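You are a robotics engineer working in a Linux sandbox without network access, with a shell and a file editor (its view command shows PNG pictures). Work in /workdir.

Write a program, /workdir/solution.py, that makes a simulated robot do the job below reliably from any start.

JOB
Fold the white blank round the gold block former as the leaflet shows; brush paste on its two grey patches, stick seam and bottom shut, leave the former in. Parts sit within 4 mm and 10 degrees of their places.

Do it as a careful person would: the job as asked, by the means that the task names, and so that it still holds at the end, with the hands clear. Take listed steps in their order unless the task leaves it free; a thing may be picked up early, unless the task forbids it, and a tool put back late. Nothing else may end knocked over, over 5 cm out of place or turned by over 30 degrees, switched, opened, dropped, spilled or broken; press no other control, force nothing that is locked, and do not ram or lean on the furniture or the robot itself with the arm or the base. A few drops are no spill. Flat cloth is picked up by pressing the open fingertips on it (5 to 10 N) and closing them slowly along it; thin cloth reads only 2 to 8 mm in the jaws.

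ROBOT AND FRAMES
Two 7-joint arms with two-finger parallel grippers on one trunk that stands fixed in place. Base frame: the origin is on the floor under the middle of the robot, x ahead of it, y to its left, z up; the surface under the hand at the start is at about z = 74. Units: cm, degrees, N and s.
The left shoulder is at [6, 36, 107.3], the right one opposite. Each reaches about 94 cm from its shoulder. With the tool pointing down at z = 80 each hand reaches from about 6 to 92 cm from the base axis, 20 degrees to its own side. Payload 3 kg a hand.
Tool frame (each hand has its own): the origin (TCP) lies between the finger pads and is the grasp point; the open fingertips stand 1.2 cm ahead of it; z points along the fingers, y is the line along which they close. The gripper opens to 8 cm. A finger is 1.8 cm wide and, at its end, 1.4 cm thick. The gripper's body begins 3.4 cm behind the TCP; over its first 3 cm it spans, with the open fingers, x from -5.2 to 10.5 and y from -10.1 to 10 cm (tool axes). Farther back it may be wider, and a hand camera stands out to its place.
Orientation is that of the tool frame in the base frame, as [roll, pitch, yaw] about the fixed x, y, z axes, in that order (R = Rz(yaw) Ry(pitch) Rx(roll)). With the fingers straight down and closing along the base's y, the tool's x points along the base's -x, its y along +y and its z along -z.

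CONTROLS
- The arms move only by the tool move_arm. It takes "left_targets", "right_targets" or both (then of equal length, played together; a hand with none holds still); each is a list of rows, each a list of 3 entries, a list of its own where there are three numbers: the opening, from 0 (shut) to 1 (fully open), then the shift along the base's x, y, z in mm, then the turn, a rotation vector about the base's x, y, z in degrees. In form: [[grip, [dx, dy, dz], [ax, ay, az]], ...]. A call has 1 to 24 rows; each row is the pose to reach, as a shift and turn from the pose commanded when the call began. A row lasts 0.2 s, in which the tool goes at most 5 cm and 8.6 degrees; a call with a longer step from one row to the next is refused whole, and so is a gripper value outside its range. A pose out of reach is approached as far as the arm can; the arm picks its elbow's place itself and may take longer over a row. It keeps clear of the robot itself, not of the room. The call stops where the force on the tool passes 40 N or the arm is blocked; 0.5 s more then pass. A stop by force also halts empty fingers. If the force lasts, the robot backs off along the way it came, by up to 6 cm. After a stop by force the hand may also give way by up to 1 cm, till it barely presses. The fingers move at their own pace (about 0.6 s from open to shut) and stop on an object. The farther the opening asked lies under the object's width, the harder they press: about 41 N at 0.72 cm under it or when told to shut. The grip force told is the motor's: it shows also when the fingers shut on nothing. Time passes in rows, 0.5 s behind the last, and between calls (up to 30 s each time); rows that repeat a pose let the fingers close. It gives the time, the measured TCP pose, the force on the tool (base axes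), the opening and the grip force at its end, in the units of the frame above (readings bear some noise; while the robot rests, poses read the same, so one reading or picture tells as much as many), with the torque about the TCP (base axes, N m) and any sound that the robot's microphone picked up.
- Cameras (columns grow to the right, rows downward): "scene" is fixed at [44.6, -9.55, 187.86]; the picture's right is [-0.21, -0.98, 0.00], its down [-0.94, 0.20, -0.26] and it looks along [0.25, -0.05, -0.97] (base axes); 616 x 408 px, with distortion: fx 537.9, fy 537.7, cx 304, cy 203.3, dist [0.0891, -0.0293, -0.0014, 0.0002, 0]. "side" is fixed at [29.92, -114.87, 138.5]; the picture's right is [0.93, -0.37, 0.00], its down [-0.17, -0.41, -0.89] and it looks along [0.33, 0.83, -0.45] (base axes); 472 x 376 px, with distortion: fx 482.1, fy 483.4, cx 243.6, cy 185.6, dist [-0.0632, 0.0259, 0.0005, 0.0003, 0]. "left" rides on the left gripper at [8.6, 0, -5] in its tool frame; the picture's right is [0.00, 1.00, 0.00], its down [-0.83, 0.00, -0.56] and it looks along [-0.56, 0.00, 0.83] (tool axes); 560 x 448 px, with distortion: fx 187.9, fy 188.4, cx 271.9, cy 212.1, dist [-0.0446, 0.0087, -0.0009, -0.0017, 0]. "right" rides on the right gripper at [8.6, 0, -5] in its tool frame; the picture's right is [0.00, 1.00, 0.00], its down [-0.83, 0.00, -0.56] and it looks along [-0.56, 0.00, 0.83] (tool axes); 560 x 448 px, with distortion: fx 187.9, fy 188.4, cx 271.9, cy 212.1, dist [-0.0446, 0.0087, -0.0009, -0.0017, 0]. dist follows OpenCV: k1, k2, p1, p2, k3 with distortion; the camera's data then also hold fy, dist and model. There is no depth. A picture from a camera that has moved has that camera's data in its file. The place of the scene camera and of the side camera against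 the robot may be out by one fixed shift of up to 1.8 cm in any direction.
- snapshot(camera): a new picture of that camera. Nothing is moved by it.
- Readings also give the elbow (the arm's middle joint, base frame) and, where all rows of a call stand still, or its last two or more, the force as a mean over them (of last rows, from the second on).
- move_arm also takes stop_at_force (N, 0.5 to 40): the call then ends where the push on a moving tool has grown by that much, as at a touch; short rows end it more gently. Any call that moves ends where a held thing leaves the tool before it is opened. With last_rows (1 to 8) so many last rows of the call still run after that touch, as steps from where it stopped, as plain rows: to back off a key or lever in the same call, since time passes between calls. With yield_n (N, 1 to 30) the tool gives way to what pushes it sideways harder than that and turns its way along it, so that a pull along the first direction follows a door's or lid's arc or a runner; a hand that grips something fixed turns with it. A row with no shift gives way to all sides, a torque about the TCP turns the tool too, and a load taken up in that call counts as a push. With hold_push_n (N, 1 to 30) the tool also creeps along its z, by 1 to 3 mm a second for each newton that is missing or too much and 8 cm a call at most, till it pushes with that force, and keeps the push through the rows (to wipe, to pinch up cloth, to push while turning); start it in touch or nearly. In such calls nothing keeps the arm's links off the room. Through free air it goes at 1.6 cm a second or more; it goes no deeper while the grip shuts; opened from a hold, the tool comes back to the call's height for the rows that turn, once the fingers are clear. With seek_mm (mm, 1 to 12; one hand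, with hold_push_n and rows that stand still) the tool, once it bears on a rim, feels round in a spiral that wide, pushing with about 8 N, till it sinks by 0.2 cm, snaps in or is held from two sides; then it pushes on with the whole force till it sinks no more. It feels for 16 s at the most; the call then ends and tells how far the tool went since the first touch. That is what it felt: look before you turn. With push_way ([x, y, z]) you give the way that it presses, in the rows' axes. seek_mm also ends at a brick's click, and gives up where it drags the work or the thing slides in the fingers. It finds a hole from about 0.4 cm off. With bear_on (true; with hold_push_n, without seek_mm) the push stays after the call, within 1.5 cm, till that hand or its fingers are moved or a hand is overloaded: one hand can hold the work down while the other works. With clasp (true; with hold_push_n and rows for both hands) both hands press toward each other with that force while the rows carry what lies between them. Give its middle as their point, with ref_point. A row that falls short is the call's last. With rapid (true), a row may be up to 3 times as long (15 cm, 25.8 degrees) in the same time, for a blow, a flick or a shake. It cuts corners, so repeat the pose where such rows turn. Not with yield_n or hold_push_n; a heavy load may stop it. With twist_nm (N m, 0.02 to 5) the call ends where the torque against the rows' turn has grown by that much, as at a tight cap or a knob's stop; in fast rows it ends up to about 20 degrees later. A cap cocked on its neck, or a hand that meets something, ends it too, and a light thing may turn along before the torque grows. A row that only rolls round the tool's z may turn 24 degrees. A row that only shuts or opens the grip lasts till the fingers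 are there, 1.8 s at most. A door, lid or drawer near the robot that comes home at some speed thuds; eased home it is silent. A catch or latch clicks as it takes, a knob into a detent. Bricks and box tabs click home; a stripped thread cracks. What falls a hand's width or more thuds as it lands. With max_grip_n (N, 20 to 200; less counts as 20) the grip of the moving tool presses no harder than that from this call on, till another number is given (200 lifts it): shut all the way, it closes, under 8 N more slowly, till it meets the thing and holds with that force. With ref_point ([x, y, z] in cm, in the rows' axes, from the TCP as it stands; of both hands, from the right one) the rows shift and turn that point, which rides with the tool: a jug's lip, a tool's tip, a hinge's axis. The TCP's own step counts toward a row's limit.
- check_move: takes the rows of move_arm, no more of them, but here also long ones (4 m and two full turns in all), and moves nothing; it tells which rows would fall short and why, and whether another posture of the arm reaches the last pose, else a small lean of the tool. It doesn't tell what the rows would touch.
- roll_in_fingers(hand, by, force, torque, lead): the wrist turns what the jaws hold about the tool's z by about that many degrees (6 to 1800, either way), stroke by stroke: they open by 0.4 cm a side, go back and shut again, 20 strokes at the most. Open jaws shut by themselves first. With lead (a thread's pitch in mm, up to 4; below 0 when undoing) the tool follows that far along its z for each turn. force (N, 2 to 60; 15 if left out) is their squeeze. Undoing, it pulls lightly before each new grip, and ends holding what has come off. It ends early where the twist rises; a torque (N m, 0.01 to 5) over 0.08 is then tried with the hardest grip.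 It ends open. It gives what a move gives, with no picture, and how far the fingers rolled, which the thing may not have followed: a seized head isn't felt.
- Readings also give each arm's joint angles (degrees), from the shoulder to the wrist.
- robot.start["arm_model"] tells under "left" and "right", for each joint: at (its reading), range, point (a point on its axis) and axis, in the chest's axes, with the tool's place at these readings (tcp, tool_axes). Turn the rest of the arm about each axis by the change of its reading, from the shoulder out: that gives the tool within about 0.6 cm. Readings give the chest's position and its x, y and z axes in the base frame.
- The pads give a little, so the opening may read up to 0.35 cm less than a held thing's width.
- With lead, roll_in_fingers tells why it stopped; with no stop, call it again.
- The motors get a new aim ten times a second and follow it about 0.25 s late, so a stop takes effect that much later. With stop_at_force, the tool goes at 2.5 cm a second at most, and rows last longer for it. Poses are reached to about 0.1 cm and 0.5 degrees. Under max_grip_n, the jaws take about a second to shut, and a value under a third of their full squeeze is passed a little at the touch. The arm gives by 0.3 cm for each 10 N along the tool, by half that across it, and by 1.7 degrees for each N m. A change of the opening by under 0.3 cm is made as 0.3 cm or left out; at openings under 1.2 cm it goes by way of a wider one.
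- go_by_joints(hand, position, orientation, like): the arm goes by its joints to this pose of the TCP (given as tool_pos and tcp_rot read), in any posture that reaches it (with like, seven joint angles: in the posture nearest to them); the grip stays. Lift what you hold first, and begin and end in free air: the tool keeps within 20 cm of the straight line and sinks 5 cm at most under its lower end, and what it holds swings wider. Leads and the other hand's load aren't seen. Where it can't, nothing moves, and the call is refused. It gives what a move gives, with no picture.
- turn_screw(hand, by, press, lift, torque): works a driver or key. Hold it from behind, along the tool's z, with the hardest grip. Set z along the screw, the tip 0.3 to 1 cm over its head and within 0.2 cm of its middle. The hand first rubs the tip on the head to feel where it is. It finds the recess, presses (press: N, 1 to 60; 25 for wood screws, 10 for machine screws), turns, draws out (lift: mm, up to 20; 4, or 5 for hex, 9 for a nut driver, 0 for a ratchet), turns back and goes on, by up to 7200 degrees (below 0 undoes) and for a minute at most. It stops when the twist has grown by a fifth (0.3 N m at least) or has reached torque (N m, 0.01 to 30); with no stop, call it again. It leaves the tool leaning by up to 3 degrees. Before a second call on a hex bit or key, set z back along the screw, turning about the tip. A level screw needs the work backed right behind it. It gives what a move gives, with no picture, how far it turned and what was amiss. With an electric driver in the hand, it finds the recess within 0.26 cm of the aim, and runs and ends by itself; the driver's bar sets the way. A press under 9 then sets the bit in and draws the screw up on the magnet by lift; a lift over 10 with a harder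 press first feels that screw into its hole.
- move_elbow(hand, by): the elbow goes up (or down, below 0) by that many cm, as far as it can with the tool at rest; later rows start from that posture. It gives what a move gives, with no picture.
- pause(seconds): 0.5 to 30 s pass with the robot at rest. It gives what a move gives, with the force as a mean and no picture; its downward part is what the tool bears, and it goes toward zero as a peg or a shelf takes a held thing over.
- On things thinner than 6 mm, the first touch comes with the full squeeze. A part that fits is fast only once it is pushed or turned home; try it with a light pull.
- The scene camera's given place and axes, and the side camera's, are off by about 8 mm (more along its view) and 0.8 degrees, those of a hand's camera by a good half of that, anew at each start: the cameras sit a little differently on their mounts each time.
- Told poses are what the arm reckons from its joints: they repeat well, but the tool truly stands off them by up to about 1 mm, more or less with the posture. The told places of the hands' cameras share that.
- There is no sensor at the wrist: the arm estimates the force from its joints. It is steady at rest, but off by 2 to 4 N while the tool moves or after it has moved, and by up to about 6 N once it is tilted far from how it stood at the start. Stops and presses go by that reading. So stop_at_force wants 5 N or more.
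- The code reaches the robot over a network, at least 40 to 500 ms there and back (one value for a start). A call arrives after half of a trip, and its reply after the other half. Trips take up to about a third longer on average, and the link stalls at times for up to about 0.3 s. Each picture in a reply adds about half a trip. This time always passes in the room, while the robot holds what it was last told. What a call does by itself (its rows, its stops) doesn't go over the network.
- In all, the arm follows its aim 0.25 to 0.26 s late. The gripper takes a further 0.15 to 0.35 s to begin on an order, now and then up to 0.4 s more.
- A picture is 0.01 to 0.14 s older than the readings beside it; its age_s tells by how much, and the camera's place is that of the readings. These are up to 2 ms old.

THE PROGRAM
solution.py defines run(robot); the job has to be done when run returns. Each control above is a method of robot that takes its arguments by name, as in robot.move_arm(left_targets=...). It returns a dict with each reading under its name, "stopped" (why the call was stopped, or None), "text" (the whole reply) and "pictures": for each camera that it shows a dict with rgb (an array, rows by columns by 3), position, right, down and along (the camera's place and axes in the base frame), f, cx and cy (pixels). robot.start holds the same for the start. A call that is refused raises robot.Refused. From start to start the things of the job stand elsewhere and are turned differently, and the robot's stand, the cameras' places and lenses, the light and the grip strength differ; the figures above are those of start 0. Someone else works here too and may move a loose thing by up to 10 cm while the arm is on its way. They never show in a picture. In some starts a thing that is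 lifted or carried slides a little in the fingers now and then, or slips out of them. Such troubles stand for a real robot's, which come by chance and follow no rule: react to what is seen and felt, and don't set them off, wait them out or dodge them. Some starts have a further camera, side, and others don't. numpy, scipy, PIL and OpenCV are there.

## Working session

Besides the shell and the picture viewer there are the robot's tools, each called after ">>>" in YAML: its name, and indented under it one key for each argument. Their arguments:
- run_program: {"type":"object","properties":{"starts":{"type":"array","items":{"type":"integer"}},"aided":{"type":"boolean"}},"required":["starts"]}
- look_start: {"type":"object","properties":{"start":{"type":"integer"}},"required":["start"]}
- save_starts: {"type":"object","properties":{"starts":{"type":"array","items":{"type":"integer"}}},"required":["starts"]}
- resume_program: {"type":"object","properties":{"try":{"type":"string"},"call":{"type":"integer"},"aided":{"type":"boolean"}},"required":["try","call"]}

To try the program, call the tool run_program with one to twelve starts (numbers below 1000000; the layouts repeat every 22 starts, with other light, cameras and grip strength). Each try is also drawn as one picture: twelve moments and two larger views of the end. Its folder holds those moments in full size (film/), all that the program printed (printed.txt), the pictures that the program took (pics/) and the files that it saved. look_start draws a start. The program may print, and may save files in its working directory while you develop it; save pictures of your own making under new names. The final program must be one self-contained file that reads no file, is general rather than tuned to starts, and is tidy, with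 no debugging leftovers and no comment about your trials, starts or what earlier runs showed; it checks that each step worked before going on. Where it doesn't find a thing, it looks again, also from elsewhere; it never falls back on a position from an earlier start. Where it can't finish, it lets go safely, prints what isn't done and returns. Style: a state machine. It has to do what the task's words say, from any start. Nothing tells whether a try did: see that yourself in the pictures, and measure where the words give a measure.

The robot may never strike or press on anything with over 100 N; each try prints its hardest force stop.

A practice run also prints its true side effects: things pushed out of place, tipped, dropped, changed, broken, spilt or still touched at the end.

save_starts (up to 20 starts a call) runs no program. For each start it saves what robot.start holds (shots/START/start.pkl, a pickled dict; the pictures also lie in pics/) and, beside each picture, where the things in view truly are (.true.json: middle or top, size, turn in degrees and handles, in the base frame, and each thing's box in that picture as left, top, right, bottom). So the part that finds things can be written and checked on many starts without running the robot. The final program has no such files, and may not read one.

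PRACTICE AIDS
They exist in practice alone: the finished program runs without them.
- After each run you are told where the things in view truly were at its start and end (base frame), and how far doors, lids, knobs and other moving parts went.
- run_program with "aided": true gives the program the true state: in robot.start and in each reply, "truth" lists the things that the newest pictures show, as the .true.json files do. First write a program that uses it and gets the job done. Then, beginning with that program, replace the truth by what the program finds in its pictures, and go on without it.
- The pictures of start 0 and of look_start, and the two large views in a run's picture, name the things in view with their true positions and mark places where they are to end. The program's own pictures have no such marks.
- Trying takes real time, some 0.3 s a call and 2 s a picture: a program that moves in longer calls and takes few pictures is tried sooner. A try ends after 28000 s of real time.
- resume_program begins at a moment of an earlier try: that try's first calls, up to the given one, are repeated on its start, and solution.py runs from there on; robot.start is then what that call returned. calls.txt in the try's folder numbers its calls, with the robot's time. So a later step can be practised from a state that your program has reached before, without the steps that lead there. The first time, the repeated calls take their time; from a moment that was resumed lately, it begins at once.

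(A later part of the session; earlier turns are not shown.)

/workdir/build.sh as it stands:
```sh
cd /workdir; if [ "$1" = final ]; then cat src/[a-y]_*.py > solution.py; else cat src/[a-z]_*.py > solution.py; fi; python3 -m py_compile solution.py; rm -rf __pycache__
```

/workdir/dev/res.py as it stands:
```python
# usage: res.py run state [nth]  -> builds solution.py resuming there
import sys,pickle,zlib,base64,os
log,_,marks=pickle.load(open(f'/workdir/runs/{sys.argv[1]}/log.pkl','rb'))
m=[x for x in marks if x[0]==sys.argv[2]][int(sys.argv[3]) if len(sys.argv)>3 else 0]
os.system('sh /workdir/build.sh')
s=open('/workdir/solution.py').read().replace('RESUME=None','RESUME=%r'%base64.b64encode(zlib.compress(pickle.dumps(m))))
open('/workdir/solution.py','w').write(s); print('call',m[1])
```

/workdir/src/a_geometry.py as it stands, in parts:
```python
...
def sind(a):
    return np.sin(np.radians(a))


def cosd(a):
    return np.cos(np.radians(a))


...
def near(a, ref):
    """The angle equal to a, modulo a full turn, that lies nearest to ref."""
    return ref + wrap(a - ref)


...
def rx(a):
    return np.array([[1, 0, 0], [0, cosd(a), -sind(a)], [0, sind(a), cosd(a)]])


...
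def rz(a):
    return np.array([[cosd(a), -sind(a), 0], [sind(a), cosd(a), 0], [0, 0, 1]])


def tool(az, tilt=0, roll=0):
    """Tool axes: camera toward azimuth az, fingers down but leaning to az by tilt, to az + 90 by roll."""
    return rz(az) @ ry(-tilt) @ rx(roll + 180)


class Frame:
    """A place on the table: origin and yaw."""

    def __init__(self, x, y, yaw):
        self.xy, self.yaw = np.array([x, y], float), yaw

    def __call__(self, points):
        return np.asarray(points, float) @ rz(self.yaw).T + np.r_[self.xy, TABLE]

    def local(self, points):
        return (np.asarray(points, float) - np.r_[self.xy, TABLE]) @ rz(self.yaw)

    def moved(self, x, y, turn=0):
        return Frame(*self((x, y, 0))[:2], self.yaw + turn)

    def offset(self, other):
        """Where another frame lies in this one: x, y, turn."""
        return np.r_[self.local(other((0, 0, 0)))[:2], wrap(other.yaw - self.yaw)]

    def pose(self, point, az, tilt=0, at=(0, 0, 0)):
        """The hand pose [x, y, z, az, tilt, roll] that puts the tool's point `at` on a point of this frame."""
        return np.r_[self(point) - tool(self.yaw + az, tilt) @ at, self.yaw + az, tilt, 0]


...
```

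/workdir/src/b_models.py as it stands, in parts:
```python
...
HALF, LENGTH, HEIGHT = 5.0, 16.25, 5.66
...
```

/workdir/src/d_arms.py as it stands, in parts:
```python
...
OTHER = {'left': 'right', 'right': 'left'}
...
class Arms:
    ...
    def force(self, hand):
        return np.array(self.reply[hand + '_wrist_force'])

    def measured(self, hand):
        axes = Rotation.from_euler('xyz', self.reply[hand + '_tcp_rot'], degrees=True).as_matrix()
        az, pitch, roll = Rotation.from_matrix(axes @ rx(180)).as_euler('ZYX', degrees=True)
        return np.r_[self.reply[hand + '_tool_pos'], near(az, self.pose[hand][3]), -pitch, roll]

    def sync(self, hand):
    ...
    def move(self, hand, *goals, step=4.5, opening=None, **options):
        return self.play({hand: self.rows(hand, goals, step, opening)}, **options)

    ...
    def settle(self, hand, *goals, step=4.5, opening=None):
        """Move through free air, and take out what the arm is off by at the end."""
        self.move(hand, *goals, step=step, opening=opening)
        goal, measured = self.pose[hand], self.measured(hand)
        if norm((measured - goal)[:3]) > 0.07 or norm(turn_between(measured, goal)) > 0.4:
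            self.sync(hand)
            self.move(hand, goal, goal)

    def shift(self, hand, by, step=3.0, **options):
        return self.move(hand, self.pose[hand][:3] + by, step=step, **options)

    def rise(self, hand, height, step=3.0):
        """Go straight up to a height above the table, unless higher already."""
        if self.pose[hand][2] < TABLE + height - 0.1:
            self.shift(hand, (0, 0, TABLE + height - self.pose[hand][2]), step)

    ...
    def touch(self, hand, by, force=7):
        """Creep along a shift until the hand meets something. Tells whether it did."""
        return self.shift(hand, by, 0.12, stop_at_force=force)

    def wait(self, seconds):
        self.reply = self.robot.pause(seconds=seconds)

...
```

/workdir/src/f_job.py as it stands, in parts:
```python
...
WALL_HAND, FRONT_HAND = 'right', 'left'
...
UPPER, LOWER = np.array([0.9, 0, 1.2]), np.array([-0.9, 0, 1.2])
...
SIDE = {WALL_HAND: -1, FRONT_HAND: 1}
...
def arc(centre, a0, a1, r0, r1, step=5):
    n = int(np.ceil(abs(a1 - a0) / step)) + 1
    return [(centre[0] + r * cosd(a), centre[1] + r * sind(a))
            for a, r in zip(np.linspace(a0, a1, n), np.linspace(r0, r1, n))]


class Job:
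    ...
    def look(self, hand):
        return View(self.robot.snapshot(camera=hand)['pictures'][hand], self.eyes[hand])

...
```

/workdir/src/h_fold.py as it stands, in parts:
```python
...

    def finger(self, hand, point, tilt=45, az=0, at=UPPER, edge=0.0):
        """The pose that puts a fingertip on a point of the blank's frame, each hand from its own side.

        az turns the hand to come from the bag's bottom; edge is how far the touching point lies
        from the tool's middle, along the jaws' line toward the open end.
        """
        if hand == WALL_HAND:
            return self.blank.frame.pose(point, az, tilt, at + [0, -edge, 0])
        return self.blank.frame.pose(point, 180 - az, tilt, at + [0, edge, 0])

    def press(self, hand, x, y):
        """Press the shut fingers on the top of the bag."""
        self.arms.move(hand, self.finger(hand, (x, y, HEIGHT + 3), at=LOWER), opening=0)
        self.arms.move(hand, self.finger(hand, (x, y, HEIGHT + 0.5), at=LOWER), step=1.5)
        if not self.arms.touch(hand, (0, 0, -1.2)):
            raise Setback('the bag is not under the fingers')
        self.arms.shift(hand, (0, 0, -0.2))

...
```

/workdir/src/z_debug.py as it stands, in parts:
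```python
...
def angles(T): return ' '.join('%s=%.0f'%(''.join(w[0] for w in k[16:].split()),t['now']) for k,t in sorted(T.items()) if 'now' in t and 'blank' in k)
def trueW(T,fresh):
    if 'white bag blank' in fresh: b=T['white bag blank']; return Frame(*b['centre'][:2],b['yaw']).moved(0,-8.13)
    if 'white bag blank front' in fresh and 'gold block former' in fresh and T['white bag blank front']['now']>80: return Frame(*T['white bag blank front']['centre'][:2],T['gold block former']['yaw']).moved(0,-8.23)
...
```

View /workdir/pics/a.png

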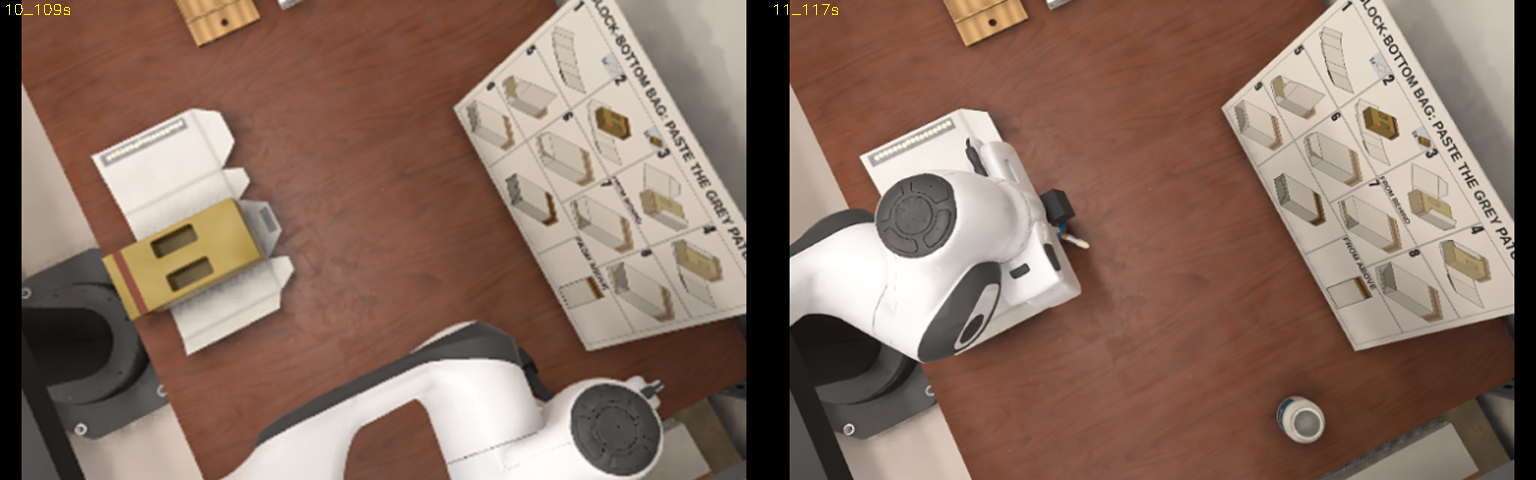

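>>> run_program:
  starts: [6]
  aided: true

```text
start 6: the program ran to its end; ended at 275 s after 146 calls; force stops 0; side effects: none; picture: runs/031_start6/film.png
truly, at the start (base frame, cm): white bag blank middle [67.8, -21.5, 74.0], turned -91.0 degrees; gold block former middle [62.0, 8.7, 76.6], turned -32.0 degrees; white bag blank inner bottom flap middle [57.7, -36.7, 76.0], turned to 21.5 degrees (shut 90.0, open 0.0); white bag blank right tuck middle [58.4, -29.0, 74.8], turned to 24.0 degrees (shut 90.0, open 0.0); white bag blank outer bottom flap middle [57.9, -21.3, 74.9], turned to 25.5 degrees (shut 90.0, open 0.0); paste pot brush middle [64.0, -46.7, 80.8], turned -66.0 degrees; white bag blank left tuck middle [58.7, -13.7, 75.2], turned to 24.0 degrees (shut 90.0, open 0.0); white bag blank right side middle [67.7, -29.4, 74.2], turned to 3.6 degrees (shut 90.0, open 0.0); white bag blank front middle [67.5, -37.0, 75.4], turned to 8.1 degrees (shut 90.0, open 0.0); white bag blank seam flap middle [68.5, -10.0, 75.9], turned to 22.0 degrees (shut 90.0, open 0.0); paste pot middle [64.0, -46.7, 77.1], turned -66.0 degrees; white bag blank left side middle [68.1, -13.9, 74.6], turned to 11.0 degrees (shut 90.0, open 0.0); blue banded bundle middle [74.5, 31.2, 75.1], turned -90.0 degrees; press board middle [60.8, 39.2, 74.8], turned -90.0 degrees; wing nut middle [84.6, 28.9, 76.0], turned 0.0 degrees; red banded bundle middle [74.5, 39.2, 75.1], turned -90.0 degrees
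truly, at the end (base frame, cm): white bag blank middle [47.9, -0.5, 74.0], turned 91.0 degrees; gold block former middle [45.6, -0.6, 76.7], turned 91.0 degrees; white bag blank seam flap middle [47.5, -4.1, 79.5], turned to 89.8 degrees (shut 90.0, open 0.0); white bag blank left side middle [47.8, -5.5, 76.8], turned to 90.0 degrees (shut 90.0, open 0.0); white bag blank right side middle [47.7, 4.5, 76.9], turned to 90.3 degrees (shut 90.0, open 0.0); white bag blank front middle [47.8, -0.5, 79.7], turned to 89.9 degrees (shut 90.0, open 0.0); white bag blank left tuck middle [57.2, -4.8, 76.8], turned to 24.0 degrees (shut 90.0, open 0.0); white bag blank inner bottom flap middle [57.6, -0.4, 79.0], turned to 21.5 degrees (shut 90.0, open 0.0); white bag blank right tuck middle [57.0, 4.0, 76.8], turned to 24.0 degrees (shut 90.0, open 0.0); white bag blank outer bottom flap middle [57.8, -0.4, 74.8], turned to 22.8 degrees (shut 90.0, open 0.0); press board middle [60.8, 39.2, 74.8], turned -90.0 degrees; blue banded bundle middle [74.5, 31.2, 75.1], turned -90.0 degrees; paste pot brush middle [64.1, -46.7, 80.8], turned -65.0 degrees; red banded bundle middle [74.5, 39.2, 75.1], turned -90.0 degrees; paste pot middle [64.1, -46.7, 77.1], turned -66.0 degrees; wing nut middle [84.6, 28.9, 76.0], turned 0.0 degrees
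truly, parts that move: white bag blank inner bottom flap turns from 90 (shut) to 0 (open) degrees: 21.5 at the start, 21.5 to 21.5 on the way, 21.5 at the end; white bag blank right tuck turns from 90 (shut) to 0 (open) degrees: 24 at the start, 24 to 24 on the way, 24 at the end; white bag blank outer bottom flap turns from 90 (shut) to 0 (open) degrees: 25.5 at the start, 16.3 to 25.5 on the way, 22.8 at the end; white bag blank left tuck turns from 90 (shut) to 0 (open) degrees: 24 at the start, 24 to 24 on the way, 24 at the end; white bag blank right side turns from 90 (shut) to 0 (open) degrees: 3.6 at the start, 1.7 to 91.3 on the way, 90.3 at the end; white bag blank front turns from 90 (shut) to 0 (open) degrees: 8.1 at the start, 7.6 to 89.9 on the way, 89.9 at the end; white bag blank seam flap turns from 90 (shut) to 0 (open) degrees: 22 at the start, 22 to 91.4 on the way, 89.8 at the end; white bag blank left side turns from 90 (shut) to 0 (open) degrees: 11 at the start, 11 to 90.7 on the way, 90 at the end
   BRUSH 105 [ 0.05 -0.33 -0.1 ] 0
paste [np.float64(1.0), np.float64(0.8)]
wall 54
fold_wall t=211 err[-0.19 -0.1   0.09] FinW[-0.06 10.43  0.  ] f=8 ls=51 obf=23 rs=2 sf=53
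tube 90
press_seam t=274 err[ 0.12 -0.14  0.38] FinW[-0.06 10.43  0.  ] f=90 ls=90 rs=90 sf=90
```

```bash
cd /workdir && cat > src/x_test.py <<'E'

    def show(self, tag, hand):
        self.look(hand); T = self.robot.T; W = trueW(T, self.robot.fresh)
        F = Frame(*T['gold block former']['centre'][:2], T['gold block former']['yaw'])
        print(tag, angles({k: t for k, t in T.items() if 'tuck' in k or 'bottom' in k}), W.offset(self.blank.frame)[:2], W.offset(F)[1].round(2), self.arms.force(hand))

    def test(self):
        arms = self.arms
        for hand in (WALL_HAND, FRONT_HAND):
            other, s = OTHER[hand], SIDE[hand]

            def tuck(x, y, z=3.1, tilt=55):
                return self.finger(hand, (s * x, y, z), tilt, 42, edge=5.35)
            arms.move(hand, self.finger(hand, (s * 14, 6, 12)), tuck(10, -1.8, 8), opening=8)
            self.press(other, -3 * s, 12)
            for t in ((0, 10, 60) if hand == WALL_HAND else (30,)):
                arms.settle(hand, tuck(6, -1.8), step=1.5)
                arms.move(hand, *[tuck(5 - 1.7 * sind(a), 0.26 - 1.7 * cosd(a)) for a in np.linspace(20, 91, 12)], step=0.5)
                for k in range(t // 10): arms.wait(10)
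                self.show('held %d' % t, hand)
                arms.move(hand, tuck(3.8, -1.5), tuck(7, -2.5), step=1)
                self.show('free', hand)
            arms.move(hand, tuck(12, -2, 10, 45), step=1)
            if hand == WALL_HAND:
                arms.shift(other, (0, 0, 1.5), step=0.5)
                arms.move(other, self.finger(other, (12, 12, 12)))
        return self.test2

    def test2(self):
        arms, hand = self.arms, FRONT_HAND
        axes = tool(120, 55)

        def inner(angle):
            normal = np.array([0, -sind(angle), cosd(angle)])
            point = np.array([1, 0.13 - 2 * cosd(angle), HEIGHT - 2 * sind(angle)])
            return self.finger(hand, point + normal * (abs(normal @ axes[:, :2]) @ (0.9, 1.4)), 55, 60, np.array([0, 0, 1.2]))
        arms.move(hand, self.finger(hand, (9, -5, 11), 55, 60), inner(0) + [0, 0, 3, 0, 0, 0], opening=0)
        arms.settle(hand, inner(0), step=1)
        for a0, a1 in ((5, 40), (40, 48), (48, 56), (56, 64), (64, 75), (75, 95)):
            arms.move(hand, *[inner(a) for a in np.linspace(a0, a1, 4)], step=0.5)
            self.show('inner %d' % a1, hand)
        arms.wait(30)
        arms.move(hand, inner(70), inner(40), step=1)
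        arms.move(hand, self.finger(hand, (0, -5.5, 4), 35, 60, edge=1.4), step=1.5)
        self.show('free', hand)
        return self.test3

    def test3(self):
        arms, hand = self.arms, FRONT_HAND

        def outer(y, z):
            return self.finger(hand, (0, y, z), 35, 60, edge=1.4)
        arms.settle(hand, outer(-5.2, 1.22), step=0.6)
        arms.move(hand, outer(-3.7, 1.22), step=0.5)
        way = arc((0, 0), 157, 125, 3.55, 3.1, 6) + arc((0, 0), 125, 90, 3.1, 3.1, 3)
        arms.move(hand, *[outer(*p) for p in way], step=0.5)
        self.show('outer', hand)
        arms.wait(10)
        arms.move(hand, outer(-1, 3.1), step=0.5)
        self.show('off', hand)
        arms.move(hand, outer(-5, 6), step=2)
        self.show('off', hand)
E
python3 dev/res.py 031_start6 test
```

```text
call 146
```

>>> resume_program:
  try: "031_start6"
  call: 146
  aided: true

```text
start 6: the program ran to its end; ended at 509 s after 76 calls; force stops 0; side effects: bag blank front is still touched; picture: runs/032_start6/film.png
truly, at the start (base frame, cm): white bag blank middle [67.8, -21.5, 74.0], turned -91.0 degrees; gold block former middle [62.0, 8.7, 76.6], turned -32.0 degrees; white bag blank inner bottom flap middle [57.7, -36.7, 76.0], turned to 21.5 degrees (shut 90.0, open 0.0); white bag blank right tuck middle [58.4, -29.0, 74.8], turned to 24.0 degrees (shut 90.0, open 0.0); white bag blank outer bottom flap middle [57.9, -21.3, 74.9], turned to 25.5 degrees (shut 90.0, open 0.0); paste pot brush middle [64.0, -46.7, 80.8], turned -66.0 degrees; white bag blank left tuck middle [58.7, -13.7, 75.2], turned to 24.0 degrees (shut 90.0, open 0.0); white bag blank right side middle [67.7, -29.4, 74.2], turned to 3.6 degrees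 (shut 90.0, open 0.0); white bag blank front middle [67.5, -37.0, 75.4], turned to 8.1 degrees (shut 90.0, open 0.0); white bag blank seam flap middle [68.5, -10.0, 75.9], turned to 22.0 degrees (shut 90.0, open 0.0); paste pot middle [64.0, -46.7, 77.1], turned -66.0 degrees; white bag blank left side middle [68.1, -13.9, 74.6], turned to 11.0 degrees (shut 90.0, open 0.0); blue banded bundle middle [74.5, 31.2, 75.1], turned -90.0 degrees; press board middle [60.8, 39.2, 74.8], turned -90.0 degrees; wing nut middle [84.6, 28.9, 76.0], turned 0.0 degrees; red banded bundle middle [74.5, 39.2, 75.1], turned -90.0 degrees
truly, at the end (base frame, cm): white bag blank middle [46.7, -0.8, 74.0], turned 92.0 degrees; gold block former middle [44.5, -0.8, 76.7], turned 92.0 degrees; white bag blank seam flap middle [46.4, -4.3, 79.5], turned to 88.7 degrees (shut 90.0, open 0.0); white bag blank front middle [46.6, -0.7, 79.7], turned to 91.1 degrees (shut 90.0, open 0.0); white bag blank left side middle [46.8, -5.7, 76.8], turned to 91.1 degrees (shut 90.0, open 0.0); white bag blank inner bottom flap middle [56.0, -0.3, 78.5], turned to 42.1 degrees (shut 90.0, open 0.0); white bag blank outer bottom flap middle [56.5, -0.4, 74.9], turned to 27.2 degrees (shut 90.0, open 0.0); white bag blank left tuck middle [55.6, -4.2, 76.8], turned to 54.2 degrees (shut 90.0, open 0.0); white bag blank right side middle [46.4, 4.2, 76.9], turned to 89.2 degrees (shut 90.0, open 0.0); white bag blank right tuck middle [55.2, 3.4, 76.8], turned to 55.9 degrees (shut 90.0, open 0.0); blue banded bundle middle [74.5, 31.2, 75.1], turned -90.0 degrees; leaflet middle [94.5, -19.8, 87.3], turned -103.0 degrees; wing nut middle [84.6, 28.9, 76.0], turned 0.0 degrees; press board middle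 [60.8, 39.2, 74.8], turned -90.0 degrees; red banded bundle middle [74.5, 39.2, 75.1], turned -90.0 degrees; wing nut middle [84.6, 35.9, 76.0], turned 0.0 degrees
truly, parts that move: white bag blank inner bottom flap turns from 90 (shut) to 0 (open) degrees: 21.5 at the start, 21.5 to 90.1 on the way, 42.1 at the end; white bag blank right tuck turns from 90 (shut) to 0 (open) degrees: 24 at the start, 24 to 91.5 on the way, 55.9 at the end; white bag blank outer bottom flap turns from 90 (shut) to 0 (open) degrees: 25.5 at the start, 16.3 to 45.4 on the way, 27.2 at the end; white bag blank left tuck turns from 90 (shut) to 0 (open) degrees: 24 at the start, 24 to 89.4 on the way, 54.2 at the end; white bag blank right side turns from 90 (shut) to 0 (open) degrees: 3.6 at the start, 1.7 to 91.3 on the way, 89.2 at the end; white bag blank front turns from 90 (shut) to 0 (open) degrees: 8.1 at the start, 7.6 to 91.1 on the way, 91.1 at the end; white bag blank seam flap turns from 90 (shut) to 0 (open) degrees: 22 at the start, 22 to 91.4 on the way, 88.7 at the end; white bag blank left side turns from 90 (shut) to 0 (open) degrees: 11 at the start, 11 to 91.1 on the way, 91.1 at the end
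held 0 ibf=22 lt=88 obf=23 rt=24 [ 0.12 -0.14] 10.43 [ 1.2  0.5 -2.1]
free ibf=22 lt=44 obf=23 rt=24 [ 0.12 -0.14] 10.43 [ 0.2  0.4 -1.4]
held 10 ibf=22 lt=87 obf=23 rt=24 [ 0.12 -0.14] 10.43 [ 1.5  0.8 -2.9]
free ibf=22 lt=50 obf=23 rt=24 [ 0.12 -0.14] 10.43 [ 0.2  1.3 -1.4]
held 60 ibf=22 lt=86 obf=23 rt=24 [ 0.12 -0.14] 10.43 [ 2.   0.8 -2.6]
free ibf=22 lt=50 obf=23 rt=24 [ 0.12 -0.14] 10.43 [-0.3  2.  -1.9]
held 30 ibf=22 lt=50 obf=23 rt=92 [ 0.12 -0.14] 10.33 [ 4.3  1.  -2.7]
free ibf=22 lt=50 obf=23 rt=53 [ 0.12 -0.14] 10.33 [ 2.  -0.7 -2.9]
test t=438 err[ 0.12 -0.14  0.38] FinW[-0.06 10.33  0.  ] f=90 ibf=22 ls=90 lt=50 obf=23 rs=90 rt=53 sf=90
inner 40 ibf=39 lt=51 obf=23 rt=53 [ 0.12 -0.14] 10.33 [ 1.5 -1.2  1.5]
inner 48 ibf=39 lt=51 obf=23 rt=53 [ 0.12 -0.14] 10.33 [ 1.2 -0.2  6.4]
inner 56 ibf=40 lt=52 obf=23 rt=55 [ 0.12 -0.14] 10.33 [4.6 1.7 9.6]
inner 64 ibf=59 lt=72 obf=23 rt=71 [ 0.12 -0.14] 10.33 [1.9 0.2 1.7]
inner 75 ibf=67 lt=77 obf=23 rt=77 [ 0.12 -0.14] 10.33 [ 3.4 -1.7  3.9]
inner 95 ibf=90 lt=89 obf=23 rt=89 [ 0.12 -0.14] 10.43 [3.7 0.  0.9]
free ibf=45 lt=59 obf=23 rt=58 [ 0.12 -0.14] 10.43 [ 2.   0.  -0.9]
test2 t=486 err[ 0.12 -0.14  0.38] FinW[-0.06 10.43  0.  ] f=90 ibf=45 ls=90 lt=59 obf=23 rs=90 rt=58 sf=90
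outer ibf=43 lt=59 obf=45 rt=59 [-0.3  -1.44] 10.54 [18.2  4.2 -8.2]
off ibf=43 lt=59 obf=45 rt=59 [ 0.07 -1.36] 10.43 [ 3.6  1.2 -7.7]
off ibf=42 lt=54 obf=27 rt=56 [ 0.24 -1.35] 10.33 [ 2.1 -1.7 -1. ]
test3 t=508 err[ 0.24 -1.35 -0.62] FinW[ 0.08 10.33  0.  ] f=91 ibf=42 ls=91 lt=54 obf=27 rs=89 rt=56 sf=89
```

```bash
cd /workdir && python3 - <<'E'
s=open('src/a_geometry.py').read()
s=s.replace('''class Frame:
''','''def tool_angles(axes):
    """The inverse of tool."""
    az, pitch, roll = Rotation.from_matrix(axes @ rx(180)).as_euler('ZYX', degrees=True)
    return np.array([az, -pitch, roll])


class Frame:
''')
s=s.replace('''    def pose(self, point, az, tilt=0, at=(0, 0, 0)):
        """The hand pose [x, y, z, az, tilt, roll] that puts the tool's point `at` on a point of this frame."""
        return np.r_[self(point) - tool(self.yaw + az, tilt) @ at, self.yaw + az, tilt, 0]
''','''    def pose(self, point, az, tilt=0, at=(0, 0, 0), bank=0):
        """The hand pose [x, y, z, az, tilt, roll] that puts the tool's point `at` on a point of this frame.

        bank turns the hand about the frame's x.
        """
        axes = rz(self.yaw) @ rx(bank) @ tool(az, tilt)
        return np.r_[self(point) - axes @ at, tool_angles(axes)]
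''')
open('src/a_geometry.py','w').write(s)
s=open('src/d_arms.py').read()
s=s.replace('''        az, pitch, roll = Rotation.from_matrix(axes @ rx(180)).as_euler('ZYX', degrees=True)
        return np.r_[self.reply[hand + '_tool_pos'], near(az, self.pose[hand][3]), -pitch, roll]
''','''        az, tilt, roll = tool_angles(axes)
        return np.r_[self.reply[hand + '_tool_pos'], near(az, self.pose[hand][3]), tilt, roll]
''')
open('src/d_arms.py','w').write(s)
s=open('src/h_fold.py').read()
s=s.replace("at=UPPER, edge=0.0):","at=UPPER, edge=0.0, bank=0):").replace("at + [0, -edge, 0])","at + [0, -edge, 0], bank)").replace("at + [0, edge, 0])","at + [0, edge, 0], bank)")
open('src/h_fold.py','w').write(s)
s=open('src/x_test.py').read()
s=s[:s.index('    def test2')]+'''    def test2(self):
        arms, hand = self.arms, FRONT_HAND
        s = SIDE[hand]

        def inner(x, y, z, top=6.2):
            return self.finger(hand, (s * x, y, z), 55, 0, LOWER, -4, np.degrees(np.arcsin((top - z) / 8)))

        def flap(angle, r, x, top=6.2):
            return inner(x, 0.08 - r * cosd(angle), HEIGHT - r * sind(angle), top)
        arms.move(hand, inner(9, -2, 9, 10), inner(2.5, -2, 6.5, 7.5), opening=8)
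        arms.settle(hand, flap(5, 2.2, 2.5, 6.8), step=1)
        for a0, a1, r0, r1 in ((10, 40, 2.2, 2.2), (40, 50, 2.2, 2.2), (50, 58, 2.2, 2.2), (58, 66, 2.2, 2.2), (66, 80, 2.2, 1.8)):
            arms.move(hand, *[flap(a, r, 2.5 + 0.75 * (2.2 - r)) for a, r in zip(np.linspace(a0, a1, 4), np.linspace(r0, r1, 4))], step=0.5)
            self.show('inner %d' % a1, hand)
        arms.move(hand, flap(80, 1.8, 2.8, HEIGHT - 0.2), step=0.3)
        self.show('pinned', hand)
        return self.test3

    def test3(self):
        arms, hand, other = self.arms, WALL_HAND, FRONT_HAND
        s = SIDE[hand]

        def outer(y, z, x=1):
            return self.finger(hand, (s * x, y, z), 35, 55, edge=-4)
        arms.shift(hand, (0, 0, 1.5), step=0.5)
        arms.move(hand, self.finger(hand, (s * 13, 8, 11)), outer(-6, 8, 8), opening=8)
        self.show('hand off', hand)
        arms.move(hand, outer(-5.5, 4), step=1.5)
        self.show('near', hand)
        arms.settle(hand, outer(-5.2, 1.22), step=0.6)
        arms.move(hand, outer(-3.7, 1.22), step=0.5)
        self.show('scoop', hand)
        for a0, a1, r0, r1 in ((157, 130, 3.55, 3.2), (130, 120, 3.2, 3.1), (120, 114, 3.1, 3.1)):
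            arms.move(hand, *[outer(*p) for p in arc((0, 0), a0, a1, r0, r1, 5)], step=0.5)
            self.show('outer %d' % (180 - a1), hand); print('   ', arms.force(other))
        self.robot.snapshot(camera='scene')
        frame = self.blank.frame
        arms.shift(other, rz(frame.yaw) @ (-s * 0.5, 0, 1), step=0.5)
        arms.shift(other, rz(frame.yaw) @ (-s * 5, 0, 5), step=1.5)
        self.show('inner let go', hand)
        arms.move(other, frame.pose((-s * 6, 22, 14), 90), frame.pose((0, 25, 10), 90), opening=4)
        arms.settle(other, frame.pose((0, 22.2, 3.5), 90), step=2)
        arms.move(other, frame.pose((0, 21.4, 3.5), 90), step=0.4)
        for a0, a1 in ((114, 102), (102, 91)):
            arms.move(hand, *[outer(*p) for p in arc((0, 0), a0, a1, 3.1, 3.1, 3)], step=0.5)
            self.show('outer %d' % (180 - a1), hand)
        print('push', arms.touch(other, rz(frame.yaw) @ (0, -1.5, 0)), frame.local(arms.pose[other][:3])[1].round(2))
        arms.shift(other, rz(frame.yaw) @ (0, -0.3, 0))
        arms.wait(10)
        self.show('pressed', hand)
        arms.move(other, frame.pose((0, 24, 3.5), 90), step=1)
        arms.rise(other, 14)
        arms.move(hand, outer(-1, 3.1), step=0.5)
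        arms.move(hand, outer(-5, 6), step=2)
        self.show('off', hand)
'''
open('src/x_test.py','w').write(s)
E
python3 dev/res.py 032_start6 test2; tail -2 runs/032_start6/calls.txt
```

```text
call 193
221 508.4 s move_arm
222 508.6 s snapshot
```

```bash
cd /workdir && ls && ls src && wc -l src/* && cat build.sh && cat src/x_test.py
```

```text
bak
build.sh
dev
pics
runs
shots
solution.py
src
start0
a_geometry.py
b_models.py
c_vision.py
d_arms.py
e_layout.py
f_job.py
g_paste.py
h_fold.py
x_test.py
y_main.py
z_debug.py
   86 src/a_geometry.py
   98 src/b_models.py
  263 src/c_vision.py
  150 src/d_arms.py
  167 src/e_layout.py
  238 src/f_job.py
   56 src/g_paste.py
  159 src/h_fold.py
   83 src/x_test.py
    4 src/y_main.py
   61 src/z_debug.py
 1365 total
cd /workdir; if [ "$1" = final ]; then cat src/[a-y]_*.py > solution.py; else cat src/[a-z]_*.py > solution.py; fi; python3 -m py_compile solution.py; rm -rf __pycache__

    def show(self, tag, hand):
        self.look(hand); T = self.robot.T; W = trueW(T, self.robot.fresh)
        F = Frame(*T['gold block former']['centre'][:2], T['gold block former']['yaw'])
        print(tag, angles({k: t for k, t in T.items() if 'tuck' in k or 'bottom' in k}), W.offset(self.blank.frame)[:2], W.offset(F)[1].round(2), self.arms.force(hand))

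    def test(self):
        arms = self.arms
        for hand in (WALL_HAND, FRONT_HAND):
            other, s = OTHER[hand], SIDE[hand]

            def tuck(x, y, z=3.1, tilt=55):
                return self.finger(hand, (s * x, y, z), tilt, 42, edge=5.35)
            arms.move(hand, self.finger(hand, (s * 14, 6, 12)), tuck(10, -1.8, 8), opening=8)
            self.press(other, -3 * s, 12)
            for t in ((0, 10, 60) if hand == WALL_HAND else (30,)):
                arms.settle(hand, tuck(6, -1.8), step=1.5)
                arms.move(hand, *[tuck(5 - 1.7 * sind(a), 0.26 - 1.7 * cosd(a)) for a in np.linspace(20, 91, 12)], step=0.5)
                for k in range(t // 10): arms.wait(10)
                self.show('held %d' % t, hand)
                arms.move(hand, tuck(3.8, -1.5), tuck(7, -2.5), step=1)
                self.show('free', hand)
            arms.move(hand, tuck(12, -2, 10, 45), step=1)
            if hand == WALL_HAND:
                arms.shift(other, (0, 0, 1.5), step=0.5)
                arms.move(other, self.finger(other, (12, 12, 12)))
        return self.test2

    def test2(self):
        arms, hand = self.arms, FRONT_HAND
        s = SIDE[hand]

        def inner(x, y, z, top=6.2):
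            return self.finger(hand, (s * x, y, z), 55, 0, LOWER, -4, np.degrees(np.arcsin((top - z) / 8)))

        def flap(angle, r, x, top=6.2):
            return inner(x, 0.08 - r * cosd(angle), HEIGHT - r * sind(angle), top)
        arms.move(hand, inner(9, -2, 9, 10), inner(2.5, -2, 6.5, 7.5), opening=8)
        arms.settle(hand, flap(5, 2.2, 2.5, 6.8), step=1)
        for a0, a1, r0, r1 in ((10, 40, 2.2, 2.2), (40, 50, 2.2, 2.2), (50, 58, 2.2, 2.2), (58, 66, 2.2, 2.2), (66, 80, 2.2, 1.8)):
            arms.move(hand, *[flap(a, r, 2.5 + 0.75 * (2.2 - r)) for a, r in zip(np.linspace(a0, a1, 4), np.linspace(r0, r1, 4))], step=0.5)
            self.show('inner %d' % a1, hand)
        arms.move(hand, flap(80, 1.8, 2.8, HEIGHT - 0.2), step=0.3)
        self.show('pinned', hand)
        return self.test3

    def test3(self):
        arms, hand, other = self.arms, WALL_HAND, FRONT_HAND
        s = SIDE[hand]

        def outer(y, z, x=1):
            return self.finger(hand, (s * x, y, z), 35, 55, edge=-4)
        arms.shift(hand, (0, 0, 1.5), step=0.5)
        arms.move(hand, self.finger(hand, (s * 13, 8, 11)), outer(-6, 8, 8), opening=8)
        self.show('hand off', hand)
        arms.move(hand, outer(-5.5, 4), step=1.5)
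        self.show('near', hand)
        arms.settle(hand, outer(-5.2, 1.22), step=0.6)
        arms.move(hand, outer(-3.7, 1.22), step=0.5)
        self.show('scoop', hand)
        for a0, a1, r0, r1 in ((157, 130, 3.55, 3.2), (130, 120, 3.2, 3.1), (120, 114, 3.1, 3.1)):
            arms.move(hand, *[outer(*p) for p in arc((0, 0), a0, a1, r0, r1, 5)], step=0.5)
            self.show('outer %d' % (180 - a1), hand); print('   ', arms.force(other))
        self.robot.snapshot(camera='scene')
        frame = self.blank.frame
        arms.shift(other, rz(frame.yaw) @ (-s * 0.5, 0, 1), step=0.5)
        arms.shift(other, rz(frame.yaw) @ (-s * 5, 0, 5), step=1.5)
        self.show('inner let go', hand)
        arms.move(other, frame.pose((-s * 6, 22, 14), 90), frame.pose((0, 25, 10), 90), opening=4)
        arms.settle(other, frame.pose((0, 22.2, 3.5), 90), step=2)
        arms.move(other, frame.pose((0, 21.4, 3.5), 90), step=0.4)
        for a0, a1 in ((114, 102), (102, 91)):
            arms.move(hand, *[outer(*p) for p in arc((0, 0), a0, a1, 3.1, 3.1, 3)], step=0.5)
            self.show('outer %d' % (180 - a1), hand)
        print('push', arms.touch(other, rz(frame.yaw) @ (0, -1.5, 0)), frame.local(arms.pose[other][:3])[1].round(2))
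        arms.shift(other, rz(frame.yaw) @ (0, -0.3, 0))
        arms.wait(10)
        self.show('pressed', hand)
        arms.move(other, frame.pose((0, 24, 3.5), 90), step=1)
        arms.rise(other, 14)
        arms.move(hand, outer(-1, 3.1), step=0.5)
        arms.move(hand, outer(-5, 6), step=2)
        self.show('off', hand)
```

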